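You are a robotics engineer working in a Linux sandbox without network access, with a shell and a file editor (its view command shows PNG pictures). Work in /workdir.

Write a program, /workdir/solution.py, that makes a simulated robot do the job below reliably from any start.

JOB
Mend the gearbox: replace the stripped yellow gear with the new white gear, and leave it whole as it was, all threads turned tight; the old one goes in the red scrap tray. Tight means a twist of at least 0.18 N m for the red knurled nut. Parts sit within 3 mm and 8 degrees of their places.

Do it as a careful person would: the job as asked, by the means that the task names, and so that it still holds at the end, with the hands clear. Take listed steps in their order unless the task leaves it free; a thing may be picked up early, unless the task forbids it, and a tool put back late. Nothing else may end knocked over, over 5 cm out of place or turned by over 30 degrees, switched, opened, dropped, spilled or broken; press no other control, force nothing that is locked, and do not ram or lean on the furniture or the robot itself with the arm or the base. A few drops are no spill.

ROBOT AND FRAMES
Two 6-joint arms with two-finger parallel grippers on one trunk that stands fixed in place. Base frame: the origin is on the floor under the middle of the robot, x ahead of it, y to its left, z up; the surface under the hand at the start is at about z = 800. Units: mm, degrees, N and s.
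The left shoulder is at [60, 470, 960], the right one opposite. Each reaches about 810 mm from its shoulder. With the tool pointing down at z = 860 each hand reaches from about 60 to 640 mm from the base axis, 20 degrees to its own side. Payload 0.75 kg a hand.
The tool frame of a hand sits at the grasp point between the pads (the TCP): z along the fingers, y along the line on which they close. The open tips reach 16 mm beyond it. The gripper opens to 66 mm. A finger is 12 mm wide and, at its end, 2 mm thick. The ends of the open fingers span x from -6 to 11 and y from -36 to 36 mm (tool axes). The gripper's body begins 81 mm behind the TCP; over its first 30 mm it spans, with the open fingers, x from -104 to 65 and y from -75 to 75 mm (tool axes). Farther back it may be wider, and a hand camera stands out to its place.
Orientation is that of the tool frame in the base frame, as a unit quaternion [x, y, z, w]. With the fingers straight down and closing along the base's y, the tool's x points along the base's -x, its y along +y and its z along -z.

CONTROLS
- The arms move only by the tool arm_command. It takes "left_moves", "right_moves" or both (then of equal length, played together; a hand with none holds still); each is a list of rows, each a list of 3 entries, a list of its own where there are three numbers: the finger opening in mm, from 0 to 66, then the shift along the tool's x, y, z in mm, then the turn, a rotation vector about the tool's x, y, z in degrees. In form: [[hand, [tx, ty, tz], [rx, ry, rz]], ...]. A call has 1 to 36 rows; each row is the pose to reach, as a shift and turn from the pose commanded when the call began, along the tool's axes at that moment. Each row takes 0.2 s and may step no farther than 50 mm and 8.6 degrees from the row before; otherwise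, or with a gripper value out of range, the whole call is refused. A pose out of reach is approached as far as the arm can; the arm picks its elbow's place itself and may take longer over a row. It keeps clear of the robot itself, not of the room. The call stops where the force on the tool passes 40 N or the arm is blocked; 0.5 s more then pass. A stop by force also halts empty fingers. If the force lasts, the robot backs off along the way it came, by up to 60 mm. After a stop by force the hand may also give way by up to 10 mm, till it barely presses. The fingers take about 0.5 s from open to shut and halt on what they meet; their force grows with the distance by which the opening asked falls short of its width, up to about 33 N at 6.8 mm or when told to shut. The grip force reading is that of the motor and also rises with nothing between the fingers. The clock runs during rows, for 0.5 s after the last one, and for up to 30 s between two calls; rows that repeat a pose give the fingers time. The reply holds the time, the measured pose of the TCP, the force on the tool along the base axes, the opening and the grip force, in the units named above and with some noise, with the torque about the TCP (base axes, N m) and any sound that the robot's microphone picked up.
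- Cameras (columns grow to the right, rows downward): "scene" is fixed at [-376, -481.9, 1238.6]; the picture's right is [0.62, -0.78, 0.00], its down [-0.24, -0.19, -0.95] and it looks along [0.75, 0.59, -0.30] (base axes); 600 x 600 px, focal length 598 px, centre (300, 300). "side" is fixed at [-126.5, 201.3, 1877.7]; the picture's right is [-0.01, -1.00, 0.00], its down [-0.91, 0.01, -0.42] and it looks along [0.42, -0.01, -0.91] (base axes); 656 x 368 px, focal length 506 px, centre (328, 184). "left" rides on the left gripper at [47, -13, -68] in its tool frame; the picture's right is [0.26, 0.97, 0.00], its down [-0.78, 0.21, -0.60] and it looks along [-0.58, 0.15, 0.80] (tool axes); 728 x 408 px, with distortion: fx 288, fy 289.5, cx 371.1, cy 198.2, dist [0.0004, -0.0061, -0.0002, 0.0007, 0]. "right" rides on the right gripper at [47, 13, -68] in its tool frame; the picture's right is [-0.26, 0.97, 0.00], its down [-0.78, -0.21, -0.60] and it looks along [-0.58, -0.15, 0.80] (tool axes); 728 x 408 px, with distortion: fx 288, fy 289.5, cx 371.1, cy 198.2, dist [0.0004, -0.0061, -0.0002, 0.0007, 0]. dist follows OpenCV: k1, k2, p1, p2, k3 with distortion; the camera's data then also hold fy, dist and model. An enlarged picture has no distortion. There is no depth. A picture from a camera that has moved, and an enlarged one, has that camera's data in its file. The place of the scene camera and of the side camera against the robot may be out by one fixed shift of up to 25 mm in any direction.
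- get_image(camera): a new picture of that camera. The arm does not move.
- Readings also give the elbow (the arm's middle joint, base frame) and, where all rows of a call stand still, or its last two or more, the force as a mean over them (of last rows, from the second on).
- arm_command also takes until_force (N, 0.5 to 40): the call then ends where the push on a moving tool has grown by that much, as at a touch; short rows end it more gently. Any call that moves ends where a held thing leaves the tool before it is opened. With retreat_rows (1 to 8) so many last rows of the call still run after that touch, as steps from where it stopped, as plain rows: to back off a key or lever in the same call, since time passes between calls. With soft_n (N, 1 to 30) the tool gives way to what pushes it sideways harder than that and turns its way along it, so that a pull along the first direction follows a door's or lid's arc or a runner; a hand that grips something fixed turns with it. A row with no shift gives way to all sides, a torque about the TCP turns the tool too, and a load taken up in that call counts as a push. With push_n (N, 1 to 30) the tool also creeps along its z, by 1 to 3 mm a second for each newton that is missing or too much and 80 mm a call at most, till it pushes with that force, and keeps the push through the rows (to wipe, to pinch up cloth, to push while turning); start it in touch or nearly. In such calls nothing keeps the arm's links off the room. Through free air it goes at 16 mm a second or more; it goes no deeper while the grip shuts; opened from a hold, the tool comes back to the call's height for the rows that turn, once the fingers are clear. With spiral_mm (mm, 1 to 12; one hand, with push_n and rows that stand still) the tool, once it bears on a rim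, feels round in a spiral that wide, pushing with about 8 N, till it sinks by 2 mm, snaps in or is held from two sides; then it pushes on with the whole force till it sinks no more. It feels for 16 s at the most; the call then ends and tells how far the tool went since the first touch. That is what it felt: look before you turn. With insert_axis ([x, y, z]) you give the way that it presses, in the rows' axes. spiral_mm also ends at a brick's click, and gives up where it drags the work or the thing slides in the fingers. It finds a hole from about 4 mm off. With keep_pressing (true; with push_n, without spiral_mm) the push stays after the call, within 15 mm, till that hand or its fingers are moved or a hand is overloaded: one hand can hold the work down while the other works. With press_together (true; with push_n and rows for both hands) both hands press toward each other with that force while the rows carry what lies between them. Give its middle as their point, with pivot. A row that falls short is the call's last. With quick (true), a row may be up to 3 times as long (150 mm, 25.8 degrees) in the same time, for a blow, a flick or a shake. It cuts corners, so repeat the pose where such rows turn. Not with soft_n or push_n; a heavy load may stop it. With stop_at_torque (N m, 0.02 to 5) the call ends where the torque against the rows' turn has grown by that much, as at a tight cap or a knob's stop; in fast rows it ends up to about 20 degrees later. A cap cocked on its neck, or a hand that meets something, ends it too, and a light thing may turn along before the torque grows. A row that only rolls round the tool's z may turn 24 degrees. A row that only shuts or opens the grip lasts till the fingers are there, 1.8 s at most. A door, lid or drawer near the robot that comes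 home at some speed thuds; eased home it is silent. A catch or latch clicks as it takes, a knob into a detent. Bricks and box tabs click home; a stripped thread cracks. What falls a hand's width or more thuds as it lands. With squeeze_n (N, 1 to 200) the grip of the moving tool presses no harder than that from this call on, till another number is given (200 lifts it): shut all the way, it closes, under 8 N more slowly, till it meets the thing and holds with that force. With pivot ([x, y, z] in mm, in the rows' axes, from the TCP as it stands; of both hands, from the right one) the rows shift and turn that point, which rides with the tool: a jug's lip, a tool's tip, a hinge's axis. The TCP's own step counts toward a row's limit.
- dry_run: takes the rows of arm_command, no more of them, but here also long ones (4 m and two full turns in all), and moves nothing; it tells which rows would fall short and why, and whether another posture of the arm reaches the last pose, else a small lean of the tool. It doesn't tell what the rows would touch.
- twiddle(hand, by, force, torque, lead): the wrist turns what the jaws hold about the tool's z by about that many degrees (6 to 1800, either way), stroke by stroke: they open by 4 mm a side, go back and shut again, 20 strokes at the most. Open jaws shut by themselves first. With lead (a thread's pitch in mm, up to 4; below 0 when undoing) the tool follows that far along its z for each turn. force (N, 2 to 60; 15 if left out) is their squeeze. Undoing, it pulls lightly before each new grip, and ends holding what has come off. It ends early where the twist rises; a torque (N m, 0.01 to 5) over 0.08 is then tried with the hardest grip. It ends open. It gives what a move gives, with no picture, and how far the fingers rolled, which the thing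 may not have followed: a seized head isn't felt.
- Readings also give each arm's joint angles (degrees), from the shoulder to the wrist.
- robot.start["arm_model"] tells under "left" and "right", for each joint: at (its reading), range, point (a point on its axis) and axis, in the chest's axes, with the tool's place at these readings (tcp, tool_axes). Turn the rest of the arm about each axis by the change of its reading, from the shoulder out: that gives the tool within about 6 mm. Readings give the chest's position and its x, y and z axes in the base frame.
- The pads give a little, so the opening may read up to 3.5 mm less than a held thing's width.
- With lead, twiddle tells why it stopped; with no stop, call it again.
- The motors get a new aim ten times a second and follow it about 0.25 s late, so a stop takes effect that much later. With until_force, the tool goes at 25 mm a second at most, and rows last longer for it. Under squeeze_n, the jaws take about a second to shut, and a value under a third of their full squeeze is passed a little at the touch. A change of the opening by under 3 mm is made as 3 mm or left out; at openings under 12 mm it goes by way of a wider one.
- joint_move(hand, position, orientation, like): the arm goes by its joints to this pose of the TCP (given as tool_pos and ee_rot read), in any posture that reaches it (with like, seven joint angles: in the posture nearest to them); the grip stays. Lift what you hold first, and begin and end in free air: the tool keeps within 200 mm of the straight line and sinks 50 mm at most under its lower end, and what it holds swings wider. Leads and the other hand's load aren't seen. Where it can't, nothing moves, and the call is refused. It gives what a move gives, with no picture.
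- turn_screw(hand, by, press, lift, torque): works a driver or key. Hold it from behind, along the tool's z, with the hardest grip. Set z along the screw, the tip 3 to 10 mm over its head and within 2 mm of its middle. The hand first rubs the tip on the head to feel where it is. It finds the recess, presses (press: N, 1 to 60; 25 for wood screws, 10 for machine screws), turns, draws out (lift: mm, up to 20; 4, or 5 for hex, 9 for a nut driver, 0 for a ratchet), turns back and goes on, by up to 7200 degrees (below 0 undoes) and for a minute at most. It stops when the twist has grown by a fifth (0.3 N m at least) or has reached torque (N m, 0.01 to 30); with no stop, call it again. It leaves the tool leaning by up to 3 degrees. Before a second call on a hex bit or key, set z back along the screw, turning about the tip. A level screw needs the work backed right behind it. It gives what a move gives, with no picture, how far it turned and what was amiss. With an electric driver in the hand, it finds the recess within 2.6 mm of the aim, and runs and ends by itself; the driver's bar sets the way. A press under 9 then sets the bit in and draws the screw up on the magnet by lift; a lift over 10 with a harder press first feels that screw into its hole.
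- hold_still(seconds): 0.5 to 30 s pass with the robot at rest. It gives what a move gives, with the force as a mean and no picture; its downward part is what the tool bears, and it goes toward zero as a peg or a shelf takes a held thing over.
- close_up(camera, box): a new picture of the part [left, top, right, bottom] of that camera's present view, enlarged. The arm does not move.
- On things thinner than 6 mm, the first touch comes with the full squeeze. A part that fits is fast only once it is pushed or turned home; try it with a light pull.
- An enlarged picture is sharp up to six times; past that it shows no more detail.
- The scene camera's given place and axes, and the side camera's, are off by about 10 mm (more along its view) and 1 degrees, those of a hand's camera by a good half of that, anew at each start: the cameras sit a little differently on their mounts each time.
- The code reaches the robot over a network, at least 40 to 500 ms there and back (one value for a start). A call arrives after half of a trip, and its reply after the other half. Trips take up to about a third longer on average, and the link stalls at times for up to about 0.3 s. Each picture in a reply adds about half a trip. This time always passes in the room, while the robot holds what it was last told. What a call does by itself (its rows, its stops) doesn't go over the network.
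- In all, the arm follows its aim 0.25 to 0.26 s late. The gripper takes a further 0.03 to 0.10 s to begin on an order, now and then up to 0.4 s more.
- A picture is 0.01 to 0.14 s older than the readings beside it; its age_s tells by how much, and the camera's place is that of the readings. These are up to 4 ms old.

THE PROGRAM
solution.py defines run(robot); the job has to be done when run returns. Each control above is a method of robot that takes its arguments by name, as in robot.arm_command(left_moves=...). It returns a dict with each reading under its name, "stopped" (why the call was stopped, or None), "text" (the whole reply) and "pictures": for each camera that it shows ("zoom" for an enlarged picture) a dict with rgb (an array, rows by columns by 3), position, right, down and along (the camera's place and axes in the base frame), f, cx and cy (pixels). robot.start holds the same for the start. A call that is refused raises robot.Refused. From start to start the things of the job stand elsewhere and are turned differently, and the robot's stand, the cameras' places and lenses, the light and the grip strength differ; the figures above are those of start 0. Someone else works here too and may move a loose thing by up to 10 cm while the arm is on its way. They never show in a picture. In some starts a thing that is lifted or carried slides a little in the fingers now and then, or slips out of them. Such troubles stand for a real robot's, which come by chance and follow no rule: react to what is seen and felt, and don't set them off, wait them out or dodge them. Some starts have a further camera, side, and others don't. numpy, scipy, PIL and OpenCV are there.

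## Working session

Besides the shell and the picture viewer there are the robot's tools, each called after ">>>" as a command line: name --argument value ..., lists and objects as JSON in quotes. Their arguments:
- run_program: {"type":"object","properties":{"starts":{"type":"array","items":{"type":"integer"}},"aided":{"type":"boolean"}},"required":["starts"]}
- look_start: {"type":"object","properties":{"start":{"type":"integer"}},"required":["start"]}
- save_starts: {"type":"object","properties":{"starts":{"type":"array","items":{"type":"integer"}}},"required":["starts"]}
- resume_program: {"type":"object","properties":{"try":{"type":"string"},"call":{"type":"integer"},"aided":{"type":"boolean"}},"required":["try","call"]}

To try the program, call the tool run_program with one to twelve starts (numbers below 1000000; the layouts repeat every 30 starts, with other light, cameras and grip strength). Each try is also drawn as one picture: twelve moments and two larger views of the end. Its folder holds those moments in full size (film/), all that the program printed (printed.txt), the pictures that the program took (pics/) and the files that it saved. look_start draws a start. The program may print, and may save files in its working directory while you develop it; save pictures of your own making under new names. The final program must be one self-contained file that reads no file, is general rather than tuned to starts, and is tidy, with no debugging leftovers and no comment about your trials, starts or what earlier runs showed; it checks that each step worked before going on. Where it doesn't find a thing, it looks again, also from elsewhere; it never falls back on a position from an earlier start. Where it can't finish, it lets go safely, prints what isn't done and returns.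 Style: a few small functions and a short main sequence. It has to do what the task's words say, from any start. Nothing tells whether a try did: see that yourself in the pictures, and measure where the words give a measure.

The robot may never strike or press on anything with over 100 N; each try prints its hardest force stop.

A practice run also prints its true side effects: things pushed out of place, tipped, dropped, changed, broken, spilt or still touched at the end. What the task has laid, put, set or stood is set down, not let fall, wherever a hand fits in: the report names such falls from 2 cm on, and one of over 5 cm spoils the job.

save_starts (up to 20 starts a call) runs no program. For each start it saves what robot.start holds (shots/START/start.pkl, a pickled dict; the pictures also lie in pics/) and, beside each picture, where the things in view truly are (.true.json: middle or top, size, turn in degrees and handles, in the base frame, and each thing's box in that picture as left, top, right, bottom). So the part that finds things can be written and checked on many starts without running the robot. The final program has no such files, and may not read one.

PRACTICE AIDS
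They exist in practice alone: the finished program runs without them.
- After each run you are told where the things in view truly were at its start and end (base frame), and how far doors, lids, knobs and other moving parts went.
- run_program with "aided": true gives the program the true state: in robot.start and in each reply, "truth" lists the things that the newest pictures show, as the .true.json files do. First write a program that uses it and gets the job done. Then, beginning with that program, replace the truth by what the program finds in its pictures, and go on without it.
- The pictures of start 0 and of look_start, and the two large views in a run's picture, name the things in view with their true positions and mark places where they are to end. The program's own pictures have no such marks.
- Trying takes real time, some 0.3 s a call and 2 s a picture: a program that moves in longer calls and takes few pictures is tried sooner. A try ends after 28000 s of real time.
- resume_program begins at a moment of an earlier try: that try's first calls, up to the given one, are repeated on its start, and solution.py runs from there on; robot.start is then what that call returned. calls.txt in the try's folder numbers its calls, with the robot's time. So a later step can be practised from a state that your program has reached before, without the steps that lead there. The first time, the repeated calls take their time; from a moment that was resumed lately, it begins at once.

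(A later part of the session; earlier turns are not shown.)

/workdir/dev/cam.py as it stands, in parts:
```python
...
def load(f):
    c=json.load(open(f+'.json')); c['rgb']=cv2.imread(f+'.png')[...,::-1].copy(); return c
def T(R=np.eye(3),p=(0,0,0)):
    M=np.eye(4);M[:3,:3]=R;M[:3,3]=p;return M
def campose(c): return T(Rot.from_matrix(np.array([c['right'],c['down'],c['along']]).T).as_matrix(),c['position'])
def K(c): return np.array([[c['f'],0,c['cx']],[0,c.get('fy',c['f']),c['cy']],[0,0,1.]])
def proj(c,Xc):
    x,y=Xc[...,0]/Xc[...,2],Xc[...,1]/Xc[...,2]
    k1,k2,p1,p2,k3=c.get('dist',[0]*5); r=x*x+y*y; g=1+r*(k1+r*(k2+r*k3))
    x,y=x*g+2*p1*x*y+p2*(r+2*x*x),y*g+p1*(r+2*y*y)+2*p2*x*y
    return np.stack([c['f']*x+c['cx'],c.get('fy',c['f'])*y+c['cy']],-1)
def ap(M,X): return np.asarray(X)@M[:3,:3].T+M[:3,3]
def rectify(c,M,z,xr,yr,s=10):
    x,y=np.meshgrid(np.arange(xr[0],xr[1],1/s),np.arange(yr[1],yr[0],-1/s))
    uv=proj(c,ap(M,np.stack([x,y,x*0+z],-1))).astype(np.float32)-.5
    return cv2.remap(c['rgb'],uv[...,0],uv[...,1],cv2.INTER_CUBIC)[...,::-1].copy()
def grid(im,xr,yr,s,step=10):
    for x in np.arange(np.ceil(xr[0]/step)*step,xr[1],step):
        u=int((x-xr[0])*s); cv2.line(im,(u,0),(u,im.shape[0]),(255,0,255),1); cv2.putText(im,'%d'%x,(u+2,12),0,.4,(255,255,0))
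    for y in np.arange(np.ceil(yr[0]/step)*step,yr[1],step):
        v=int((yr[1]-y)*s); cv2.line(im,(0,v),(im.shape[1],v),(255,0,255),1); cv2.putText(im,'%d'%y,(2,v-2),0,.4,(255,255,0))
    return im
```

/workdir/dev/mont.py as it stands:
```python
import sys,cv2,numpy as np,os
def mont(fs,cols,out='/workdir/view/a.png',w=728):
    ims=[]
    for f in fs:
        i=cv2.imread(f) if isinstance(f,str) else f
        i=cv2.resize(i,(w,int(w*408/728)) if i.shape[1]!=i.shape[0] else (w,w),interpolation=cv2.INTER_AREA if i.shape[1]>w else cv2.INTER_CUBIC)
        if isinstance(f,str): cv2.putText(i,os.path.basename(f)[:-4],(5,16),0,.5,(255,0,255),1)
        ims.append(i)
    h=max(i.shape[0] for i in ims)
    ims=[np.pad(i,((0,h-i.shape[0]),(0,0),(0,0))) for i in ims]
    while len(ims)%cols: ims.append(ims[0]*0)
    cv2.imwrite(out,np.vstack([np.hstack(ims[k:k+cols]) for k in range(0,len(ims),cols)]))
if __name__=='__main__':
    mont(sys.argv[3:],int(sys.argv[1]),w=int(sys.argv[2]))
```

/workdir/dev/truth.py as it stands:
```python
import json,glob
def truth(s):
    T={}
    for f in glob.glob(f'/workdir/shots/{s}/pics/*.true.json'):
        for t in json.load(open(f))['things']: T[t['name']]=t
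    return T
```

View /workdir/view/a.png

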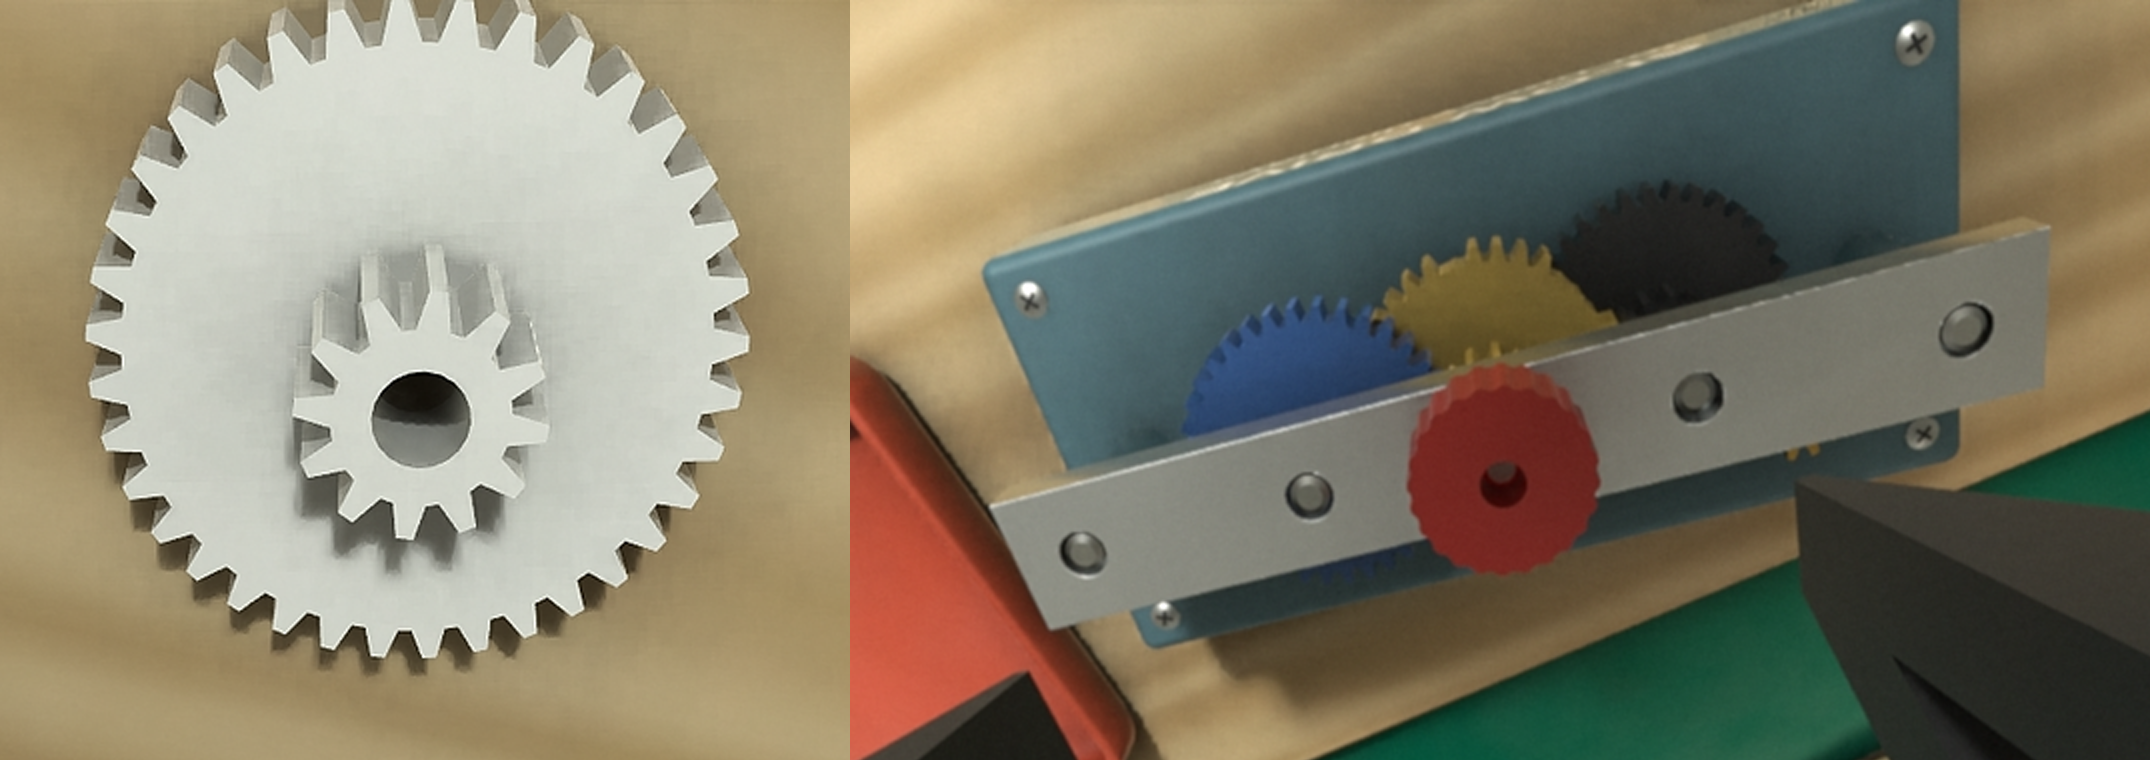

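```bash
cd /workdir; cat > dev/m0.py <<'EOF'
import sys; sys.path.insert(0,'dev')
from cam import *
P='runs/005_start0/pics/'
c=load(P+'022_zoom')
f=lambda p:(np.array(p,float)-[750,0])/2
bar=f([(991,505),(2049,226),(2043,386),(1051,630)])
X=np.array([(79,-11,81),(-79,-11,81),(-79,11,81),(79,11,81)],float)
H=T(Rot.from_euler('z',-102,degrees=True).as_matrix(),[392,-71,809])
M0=np.linalg.inv(campose(c))@H
from scipy.optimize import least_squares
def mk(x): return M0@T(Rot.from_rotvec(x[:3]).as_matrix(),x[3:6])
scr=f([(1030,300),(1915,43),(1922,433),(1164,615)])
def res(x):
    S=np.array([(1,-1),(-1,-1),(-1,1),(1,1)])*x[6:8]; S=np.c_[S,np.full(4,x[8])]
    return np.r_[(proj(c,ap(mk(x),X))-bar).ravel(),(proj(c,ap(mk(x),S))-scr).ravel()]
r=least_squares(res,np.r_[np.zeros(6),77,32,35]); print(r.x,r.fun)
M=mk(r.x); print(np.degrees(r.x[:3]))
a=grid(rectify(c,M,81,(-90,90),(-20,20),10),(-90,90),(-20,20),10)
b=grid(rectify(c,M,r.x[8],(-90,90),(-45,45),10),(-90,90),(-45,45),10)
cv2.imwrite('view/a.png',np.vstack([a,b]))
EOF
python3 dev/m0.py
```

```text
[ 0.04 -0.01 -0.   -0.87  7.73 -1.72 77.44 32.14 33.63] [-0.16  0.06  0.1   0.06  0.02  0.31  0.11 -0.5  -0.05 -0.01 -0.19  0.02  0.09 -0.42  0.11  0.45]
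[ 2.21 -0.49 -0.13]
```

View /workdir/view/a.png

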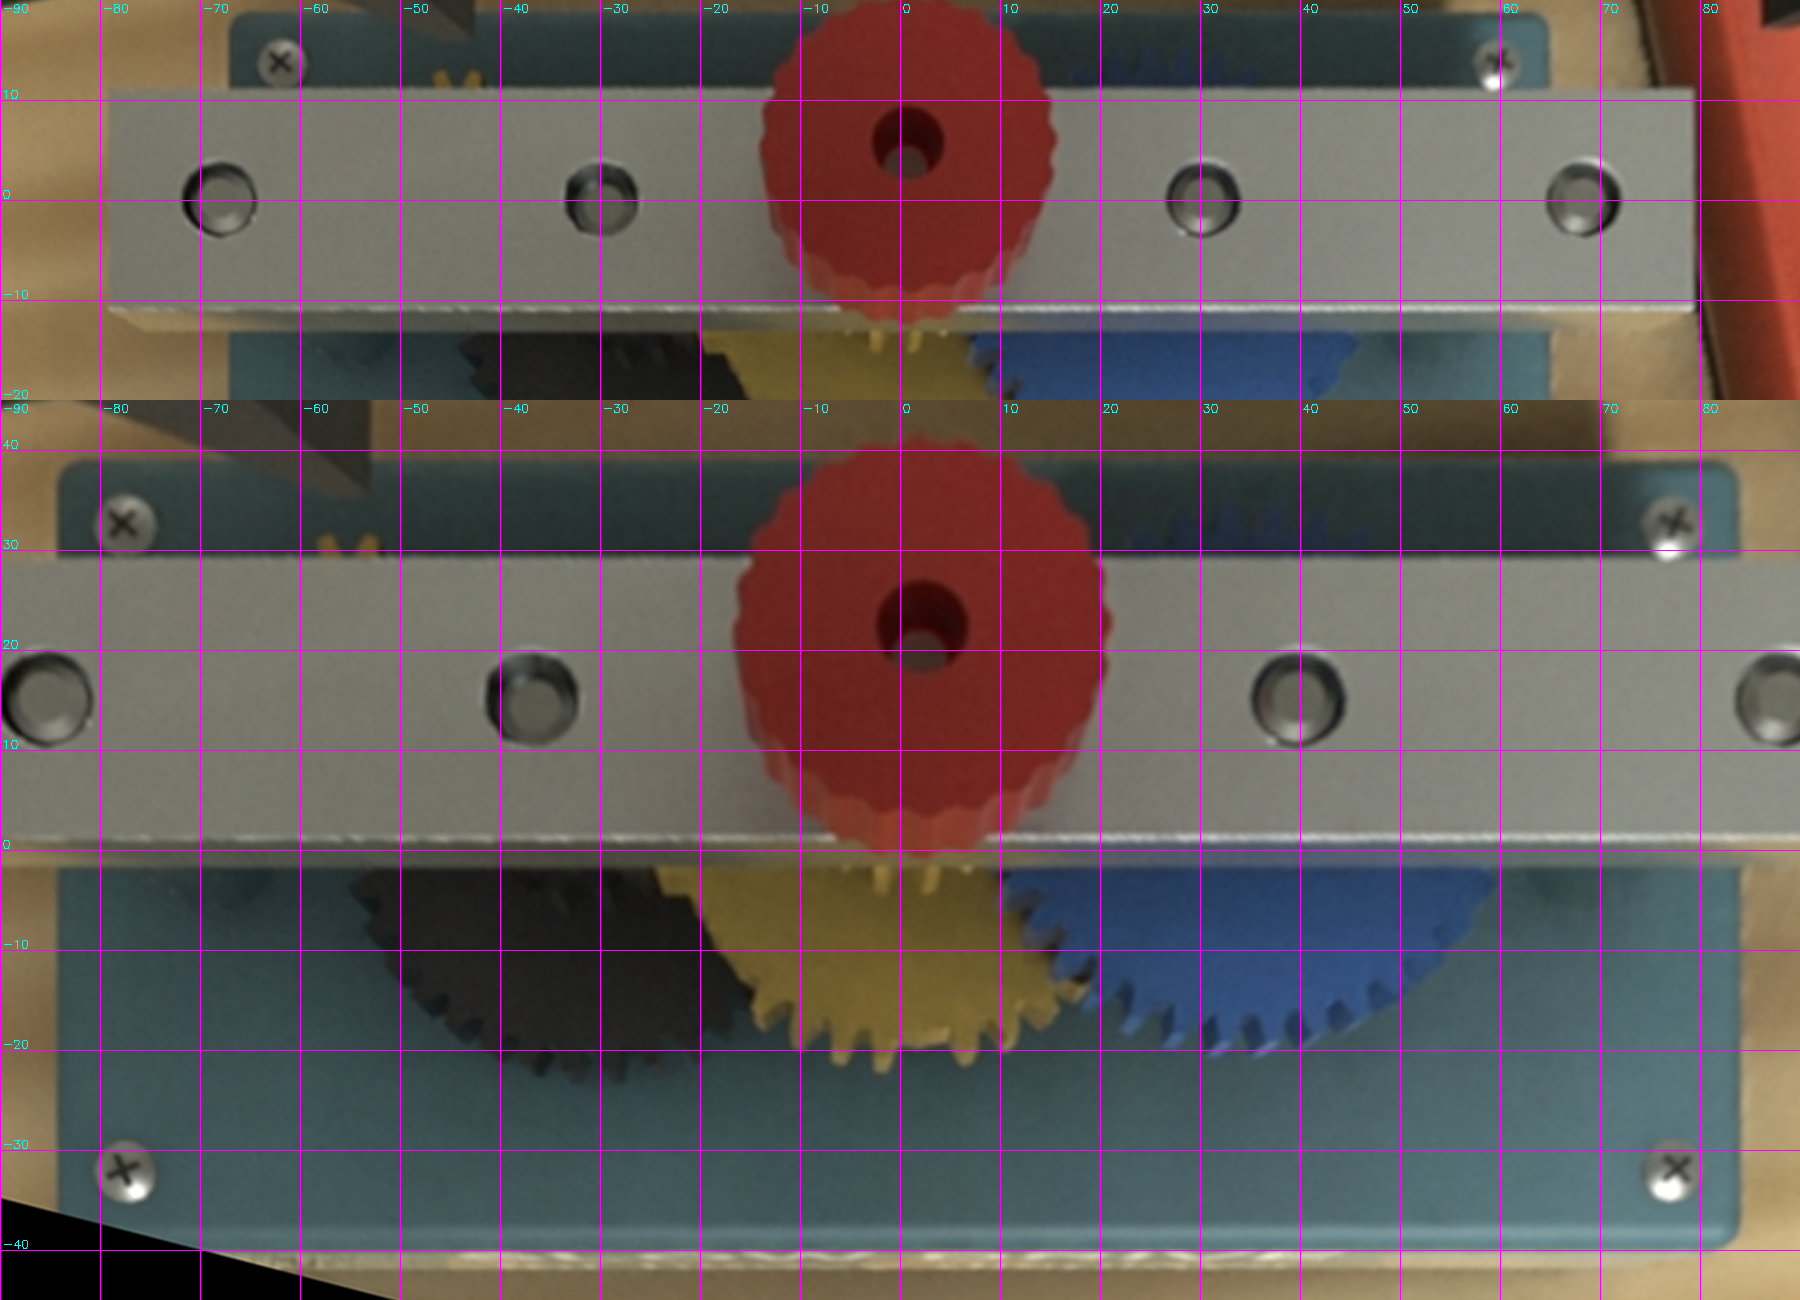

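```bash
cd /workdir; cat > dev/geo.py <<'EOF'
import cv2
import numpy as np
from scipy.spatial import ConvexHull
from scipy.spatial.transform import Rotation

inv = np.linalg.inv
norm = np.linalg.norm


# ---------------------------------------------------------------- poses (4 x 4 matrices; mm, degrees)

def pose(shift=(0, 0, 0), turn=(0, 0, 0)):
    m = np.eye(4)
    m[:3, :3], m[:3, 3] = Rotation.from_rotvec(turn, degrees=True).as_matrix(), shift
    return m


def flat(x, y, z, yaw=0.0):
    return pose((x, y, z), (0, 0, yaw))


def from_axes(axes, shift):
    return pose(shift, Rotation.from_matrix(np.transpose(axes)).as_rotvec(degrees=True))


def turn_of(m):
    return Rotation.from_matrix(m[:3, :3]).as_rotvec(degrees=True)


def yaw_of(m):
    return np.degrees(np.arctan2(m[1, 0], m[0, 0]))


def tilt_of(m):
    return np.degrees(np.arccos(np.clip(m[2, 2], -1, 1)))


def wrap(angle, period=360.0):
    return (angle + period / 2) % period - period / 2


def apply(m, points):
    return np.asarray(points, float) @ m[:3, :3].T + m[:3, 3]


def unit(v):
    return v / (norm(v, axis=-1, keepdims=True) + 1e-9)


def circle(radius, z, x=0.0, y=0.0, n=24):
    a = np.arange(n) * 2 * np.pi / n
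    return np.c_[x + radius * np.cos(a), y + radius * np.sin(a), np.full(n, z)]


def corners(xs, ys, zs):
    return np.array([(x, y, z) for x in xs for y in ys for z in zs], float)


# ---------------------------------------------------------------- shapes

class Shape:
    """Edge samples to look for, and convex solids that hide what lies behind them."""

    def __init__(self):
        self.edges = np.zeros((0, 9))       # point, tangent, outward radius of a rounded edge
        self.solids = []

    def line(self, a, b, bulge=(0, 0, 0), step=2.0):
        a, b = np.array(a, float), np.array(b, float)
        n = max(1, round(norm(b - a) / step))
        points = a + (np.arange(n)[:, None] + 0.5) / n * (b - a)
        self.edges = np.r_[self.edges, np.c_[points, np.tile(np.r_[unit(b - a), bulge], (n, 1))]]

    def loop(self, points, step=2.0):
        for a, b in zip(points, np.roll(points, -1, 0)):
            self.line(a, b, step=step)

    def solid(self, points):
        self.solids.append(ConvexHull(points).equations)

    def drum(self, radius, z0, z1, x=0.0, y=0.0):
        self.solid(np.r_[circle(radius, z0, x, y, 16), circle(radius, z1, x, y, 16)])

    def rod(self, radius, z0, z1, x=0.0, y=0.0, step=1.5):
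        self.line((x, y, z0), (x, y, z1), (0, 0, radius), step)
        self.line((x, y, z1), (x, y, z0), (0, 0, -radius), step)
        self.drum(radius, z0, z1, x, y)

    def outline(self, eye):
        """Where the edges lie as seen from the eye; a rounded edge shows its silhouette."""
        points, tangents, bulge = np.split(self.edges, 3, 1)
        side = unit(np.cross(tangents, points - eye))
        across = np.sum(side * bulge, 1)
        sign = np.where(np.abs(np.sum(tangents * bulge, 1)) > 0.1, 1, np.sign(across))
        return points + side * (sign * norm(bulge, axis=1))[:, None], tangents

    def hides(self, points, eye, margin):
        hidden = np.zeros(len(points), bool)
        for planes in self.solids:
            start = points @ planes[:, :3].T + planes[:, 3] - margin
            rate = (eye - points) @ planes[:, :3].T
            t = -start / np.where(np.abs(rate) < 1e-9, 1e-9, rate)
            hidden |= np.where(rate < 0, t, 0).max(1).clip(0) < np.where(rate >= 0, t, 1).min(1).clip(None, 1)
        return hidden


# ---------------------------------------------------------------- pictures

class View:
    """One picture with its lens."""

    def __init__(self, picture):
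        self.rgb = picture['rgb']
        self.size = np.array(self.rgb.shape[1::-1])
        self.focal = np.array([picture['f'], picture.get('fy', picture['f'])])
        self.centre = np.array([picture['cx'], picture['cy']]) - 0.5
        self.dist = np.array(picture.get('dist', np.zeros(5)), float)
        self.place = from_axes([picture[k] for k in ('right', 'down', 'along')], picture['position'])
        self.smooth = cv2.GaussianBlur(np.sqrt(self.rgb.astype(np.float32) + 8), (0, 0), 0.8)

    def project(self, points):
        xy = points[..., :2] / np.maximum(points[..., 2:], 1)
        x, y = np.moveaxis(xy.clip(-2, 2), -1, 0)
        k1, k2, p1, p2, k3 = self.dist
        r = x * x + y * y
        gain = r * (k1 + r * (k2 + r * k3))
        bend = np.stack([x * gain + 2 * p1 * x * y + p2 * (r + 2 * x * x),
                         y * gain + 2 * p2 * x * y + p1 * (r + 2 * y * y)], -1)
        return (xy + bend) * self.focal + self.centre

    def inside(self, pixels, border=3):
        return np.all((pixels > border) & (pixels < self.size - 1 - border), -1)


def sample(image, pixels):
    pixels = pixels.astype(np.float32)
    return cv2.remap(image, pixels[..., 0], pixels[..., 1], cv2.INTER_LINEAR, borderMode=cv2.BORDER_REPLICATE)


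def visible_edges(view, shape, place, others=()):
    """Edge points and tangents of a shape at `place` (camera frame) that the picture can show."""
    eye = inv(place)[:3, 3]
    points, tangents = shape.outline(eye)
    seen = apply(place, points)
    keep = view.inside(view.project(seen)) & (seen[:, 2] > 20) & ~shape.hides(points, eye, -0.35)
    keep &= norm(np.cross(tangents, unit(points - eye)), axis=1) > 0.25
    for other, at, margin in others:
        keep &= ~other.hides(apply(inv(at), seen), inv(at)[:3, 3], margin)
    return points[keep], tangents[keep], keep


def image_normals(view, place, points, tangents):
    pixels = view.project(apply(place, points))
    along = unit(view.project(apply(place, points + 0.2 * tangents)) - pixels)
    return pixels, along[:, ::-1] * [1, -1]


def match_edges(view, pixels, normals, reach):
    """For each sample, the offset along its normal to the likeliest edge, and that edge's strength."""
    steps = np.arange(-np.ceil(reach) - 2, np.ceil(reach) + 2.1, 0.5)
    spots = pixels[:, None] + steps[:, None] * normals[:, None]
    along = normals[:, None, ::-1] * [1, -1]
    before, on, after = (sample(view.smooth, spots + k * along) for k in (-1, 0, 1))
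    across = norm((before + on + after)[:, 2:] - (before + on + after)[:, :-2], axis=2) / 3
    aslant = norm(after - before, axis=2)[:, 1:-1] / 2
    peak = (across[:, 1:-1] >= across[:, 2:]) & (across[:, 1:-1] > across[:, :-2])
    strength = ((across - aslant).clip(0)[:, 1:-1] * peak * view.inside(spots[:, 2:-2], 1))
    best = np.argmax(np.sqrt(strength) * np.exp(-1.5 * (steps[2:-2] / reach) ** 2), 1)
    rows = np.arange(len(best))
    a, b, c = (across[rows, best + k] for k in range(3))
    return steps[best + 2] + 0.25 * (c - a) / np.maximum(2 * b - a - c, 1e-6) * peak[rows, best], strength[rows, best]


def fit(views, shape, place, others=(), reaches=(8, 6, 4, 3, 2, 1.5), spread=(5, 3), anchor=None):
    """Move a shape till its edges lie on the pictures' edges. Returns its place and the share of edges found."""
    anchor = place if anchor is None else anchor
    prior = np.diag(np.repeat(1 / np.array(spread, float) ** 2, 3))
    share = 0.0
    for reach in reaches:
        slopes, gaps, weights = [], [], []
        for view in views:
            points, tangents, _ = visible_edges(view, shape, place, others)
            if len(points) < 5:
                continue
            pixels, normals = image_normals(view, place, points, tangents)
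            gap, strength = match_edges(view, pixels, normals, reach)
            moved = [view.project(apply(place @ pose(*np.split(d, 2)), points)) for d in np.eye(6) * 0.01]
            slopes.append(np.sum((np.array(moved) - pixels) * normals, 2).T / 0.01)
            gaps.append(gap)
            weights.append(strength / (strength + 0.15))
        if not gaps:
            return place, 0.0
        slopes, gaps, weights = np.concatenate(slopes), np.concatenate(gaps), np.concatenate(weights)
        back = inv(place) @ anchor
        step = np.zeros(6)
        for scale in np.geomspace(reach, reach / 3, 6):
            w = weights / (1 + ((gaps - slopes @ step) / scale) ** 2) ** 2 / (4 * scale ** 2)
            step = np.linalg.solve(slopes.T * w @ slopes + prior,
                                   slopes.T * w @ gaps + prior @ np.r_[back[:3, 3], turn_of(back)])
        place = place @ pose(step[:3], step[3:])
        share = np.mean((np.abs(gaps - slopes @ step) < 1.0) & (weights > 0.3))
    return place, share
EOF
cat > dev/tools.py <<'EOF'
import sys,json,pickle,glob,os
sys.path.insert(0,'/workdir/dev')
from geo import *
from mont import mont
from scipy.optimize import least_squares
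np.set_printoptions(suppress=True,linewidth=200,precision=2)
def load(f):
    c=json.load(open(f+'.json')); c['rgb']=cv2.imread(f+'.png')[...,::-1].copy(); return View(c)
def draw(view,items,others=(),s=2):
    im=cv2.resize(view.rgb[...,::-1],None,fx=s,fy=s,interpolation=cv2.INTER_CUBIC)
    for k,(shape,place) in enumerate(items):
        oth=list(others)+[(a,b,0) for j,(a,b) in enumerate(items) if j!=k]
        p,t,_=visible_edges(view,shape,place,oth)
        if len(p)==0: continue
        px,n=image_normals(view,place,p,t); g,st=match_edges(view,px,n,1.5)
        for u,gg,ss in zip(px,g,st):
            ok=abs(gg)<1 and ss>.065
            cv2.circle(im,tuple(np.round(((u+.5)*s-.5)*8).astype(int).tolist()),8,(0,255,0) if ok else (255,0,255),-1,cv2.LINE_AA,3)
    return im
def bundle(groups,make,par,free,reaches=(4,3,2,2,1.5,1.5),others=lambda i,M:()):
    """groups: list of [views, place]; make(par)->Shape; refines places and free params"""
    par=dict(par)
    for reach in reaches:
        S=make(par); S1=[make({**par,k:par[k]+.01}) for k in free]
        for s in S1: assert len(s.edges)==len(S.edges)
        rows=[];gaps=[];ws=[]
        for i,(views,M) in enumerate(groups):
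            eye=inv(M)[:3,3]
            for v in views:
                p,t,keep=visible_edges(v,S,M,others(i,M))
                if len(p)<5: continue
                px,n=image_normals(v,M,p,t); g,st=match_edges(v,px,n,reach)
                J=np.zeros((len(p),len(groups)*6+len(free)))
                for j,d in enumerate(np.eye(6)*.01): J[:,i*6+j]=np.sum((v.project(apply(M@pose(d[:3],d[3:]),p))-px)*n,1)/.01
                for j,s in enumerate(S1): J[:,len(groups)*6+j]=np.sum((v.project(apply(M,s.outline(eye)[0][keep]))-px)*n,1)/.01
                rows.append(J);gaps.append(g);ws.append(st/(st+.15))
        J=np.vstack(rows);g=np.concatenate(gaps);w0=np.concatenate(ws);x=np.zeros(J.shape[1])
        for sc in np.geomspace(reach,reach/3,6):
            w=w0/(1+((g-J@x)/sc)**2)**2
            A=J.T*w@J+np.eye(len(x))*.5; x=np.linalg.solve(A,J.T*w@g)
        for i,gr in enumerate(groups): gr[1]=gr[1]@pose(x[i*6:i*6+3],x[i*6+3:i*6+6])
        for j,k in enumerate(free): par[k]+=x[len(groups)*6+j]
    sd=np.sqrt(np.diag(inv(A)))[len(groups)*6:]*.5
    print(' '.join('%s=%.2f(%.2f)'%(k,par[k],s) for k,s in zip(free,sd)),'inl %.2f'%np.mean(abs(g-J@x)<1))
    return par
EOF
cat > dev/m1.py <<'EOF'
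from tools import *
P='runs/005_start0/pics/'
def make(p):
    s=Shape(); r=p['round']; top=p['top']; L,W=85-r,40-r
    def line(a,b,bulge,n): s.line(a,b,bulge,norm(np.subtract(a,b))/n)
    for k in (1,-1):
        line((-80,k*W,top-r),(80,k*W,top-r),r*unit(np.array([0,k,1.])),80)
        line((k*L,-35,top-r),(k*L,35,top-r),r*unit(np.array([k,0,1.])),35)
        for j in (1,-1):
            s.loop(circle(p['sr'],top+p['sz'],k*p['sx'],j*p['sy'],16))
            line((k*L,j*W,8),(k*L,j*W,28),r*unit(np.array([k,j,0.])),10)
        for z0,z1,x,rr in((35,70,k*68,p['pr']),):
            s.rod(rr,z0,z1,x)
        s.loop(circle(p['hr'],81,k*p['h1'],0,16));s.loop(circle(p['hr'],81,k*p['h2'],0,16))
        line((-78,k*p['bw'],81),(78,k*p['bw'],81),(0,0,0),78);line((k*p['bl'],-10,81),(k*p['bl'],10,81),(0,0,0),10)
        line((-78,k*p['bw'],p['bz']),(78,k*p['bw'],p['bz']),(0,0,0),78)
    s.solid(np.r_[corners((-L,L),(-W,W),(top,)),corners((-85,85),(-W,W),(2,top-r)),corners((-L,L),(-40,40),(2,top-r))])
    s.solid(corners((-p['bl'],p['bl']),(-p['bw'],p['bw']),(p['bz'],81)))
    s.loop(circle(p['nr'],p['nz'],n=48),5); s.loop(circle(p['nb'],p['nz'],n=24)); s.drum(p['nr'],84,p['nz'])
    for x,z in((-30,35),(0,44),(30,53)): s.drum(23.5,z,z+9,x)
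    return s
par=dict(round=3,top=33,sr=3,sz=.2,sx=78,sy=32,pr=5.5,hr=3.65,h1=30,h2=68,bw=11,bl=79,bz=72,nr=13.3,nz=97,nb=3.2)
S=make(par)
H=flat(392,-71,809,-102)
G=[]
sets=[['021_right','022_zoom'],['024_right','026_zoom','027_zoom'],['029_right','030_zoom'],['033_right','034_zoom'],['037_right','038_zoom'],['040_right','041_zoom','042_zoom','043_zoom']]
def search(v,S,M):
    best=None
    for dx in range(-12,13,4):
        for dy in range(-12,13,4):
            M1,sh=fit([v],S,pose((dx,dy,0))@M,reaches=(6,4,2,1.5))
            if best is None or sh>best[1]: best=(M1,sh)
    return best
if __name__=='__main__':
  for st in sets:
    vs=[load(P+n) for n in st]
    M,sh=search(vs[0],S,inv(vs[0].place)@H)
    M,sh2=fit(vs,S,M)
    C=H@inv(M); E=inv(vs[0].place)@C
    print(st[0],round(sh,2),round(sh2,2),'true-read',C[:3,3]-vs[0].place[:3,3],turn_of(C@inv(vs[0].place)))
    G.append([vs,M])
  for d,fs in (('003',['002_zoom']),('003',['004_zoom'])):
    vs=[load(glob.glob(f'runs/{d}_start0/pics/')[0]+n) for n in fs]
    best=None
    for dx in range(-30,31,3):
        for dy in range(-30,31,3):
            M1,sh=fit(vs,S,pose((dx,dy,0))@inv(vs[0].place)@H,reaches=(8,3))
            if best is None or sh>best[1]: best=(M1,sh)
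    M,sh=fit(vs,S,best[0],spread=(20,3)); print(fs,sh); G.append([vs,M])
  par=bundle(G,make,par,[k for k in par if k not in('h2',)])
  pickle.dump((G,par),open('dev/m1.pkl','wb'))
  S=make(par)
  mont([draw(g[0][-1],[(S,g[1])]) for g in (G[0],G[2],G[4],G[5])],2,w=900)
EOF
time python3 dev/m1.py
```

```text
021_right 0.83 0.85 true-read [ 2.49 -2.86  3.64] [0.8  2.38 0.06]
024_right 0.87 0.83 true-read [ 1.71 -2.72  2.86] [ 0.74  2.07 -0.11]
029_right 0.92 0.9 true-read [ 0.87 -5.19  1.72] [ 0.58  2.13 -0.24]
033_right 0.83 0.86 true-read [ 0.49 -4.62  2.25] [ 0.6   2.18 -0.37]
037_right 0.68 0.68 true-read [ 4.17 -3.17  3.92] [ 0.09  3.75 -0.71]
040_right 0.49 0.52 true-read [ 1.73 -2.75 -2.34] [-0.96  1.71 -2.49]
['002_zoom'] 0.8069883527454242
['004_zoom'] 0.8059914407988588
round=2.95(0.07) top=33.27(0.04) sr=3.06(0.01) sz=0.81(0.04) sx=77.15(0.02) sy=32.12(0.02) pr=6.01(0.01) hr=3.76(0.01) h1=30.04(0.02) bw=11.16(0.01) bl=79.17(0.03) bz=72.26(0.01) nr=13.38(0.01) nz=97.17(0.02) nb=3.22(0.01) inl 0.85
real	0m25.873s
user	0m25.878s
sys	0m0.354s
```

View /workdir/view/a.png

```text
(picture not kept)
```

```bash
cd /workdir
python3 -c "
import sys; sys.path.insert(0,'dev')
from tools import *
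P='runs/005_start0/pics/'
def g(f):
    i=cv2.imread(f).astype(float); i=(255*(i/255)**.5).astype(np.uint8); i=cv2.resize(i,None,fx=1.3736,fy=1.3736,interpolation=cv2.INTER_CUBIC)
    return i
ims=[g(P+n+'.png') for n in ['047_right','053_right','002_left','016_left']]
cv2.imwrite('view/a.png',np.vstack([np.hstack(ims[:2]),np.hstack(ims[2:])]))
a=cv2.imread('shots/0/pics/000_scene.png')[60:300,340:540]; b=cv2.imread('shots/4/pics/000_scene.png')[0:240,0:200];c=cv2.imread('shots/6/pics/000_scene.png')[140:380,260:460]
i=np.hstack([a,b,c]).astype(float); i=(255*(i/255)**.6).astype(np.uint8)
cv2.imwrite('view/b.png',cv2.resize(i,None,fx=2.5,fy=2.5,interpolation=cv2.INTER_CUBIC))
"
```

```text
(no output)
```

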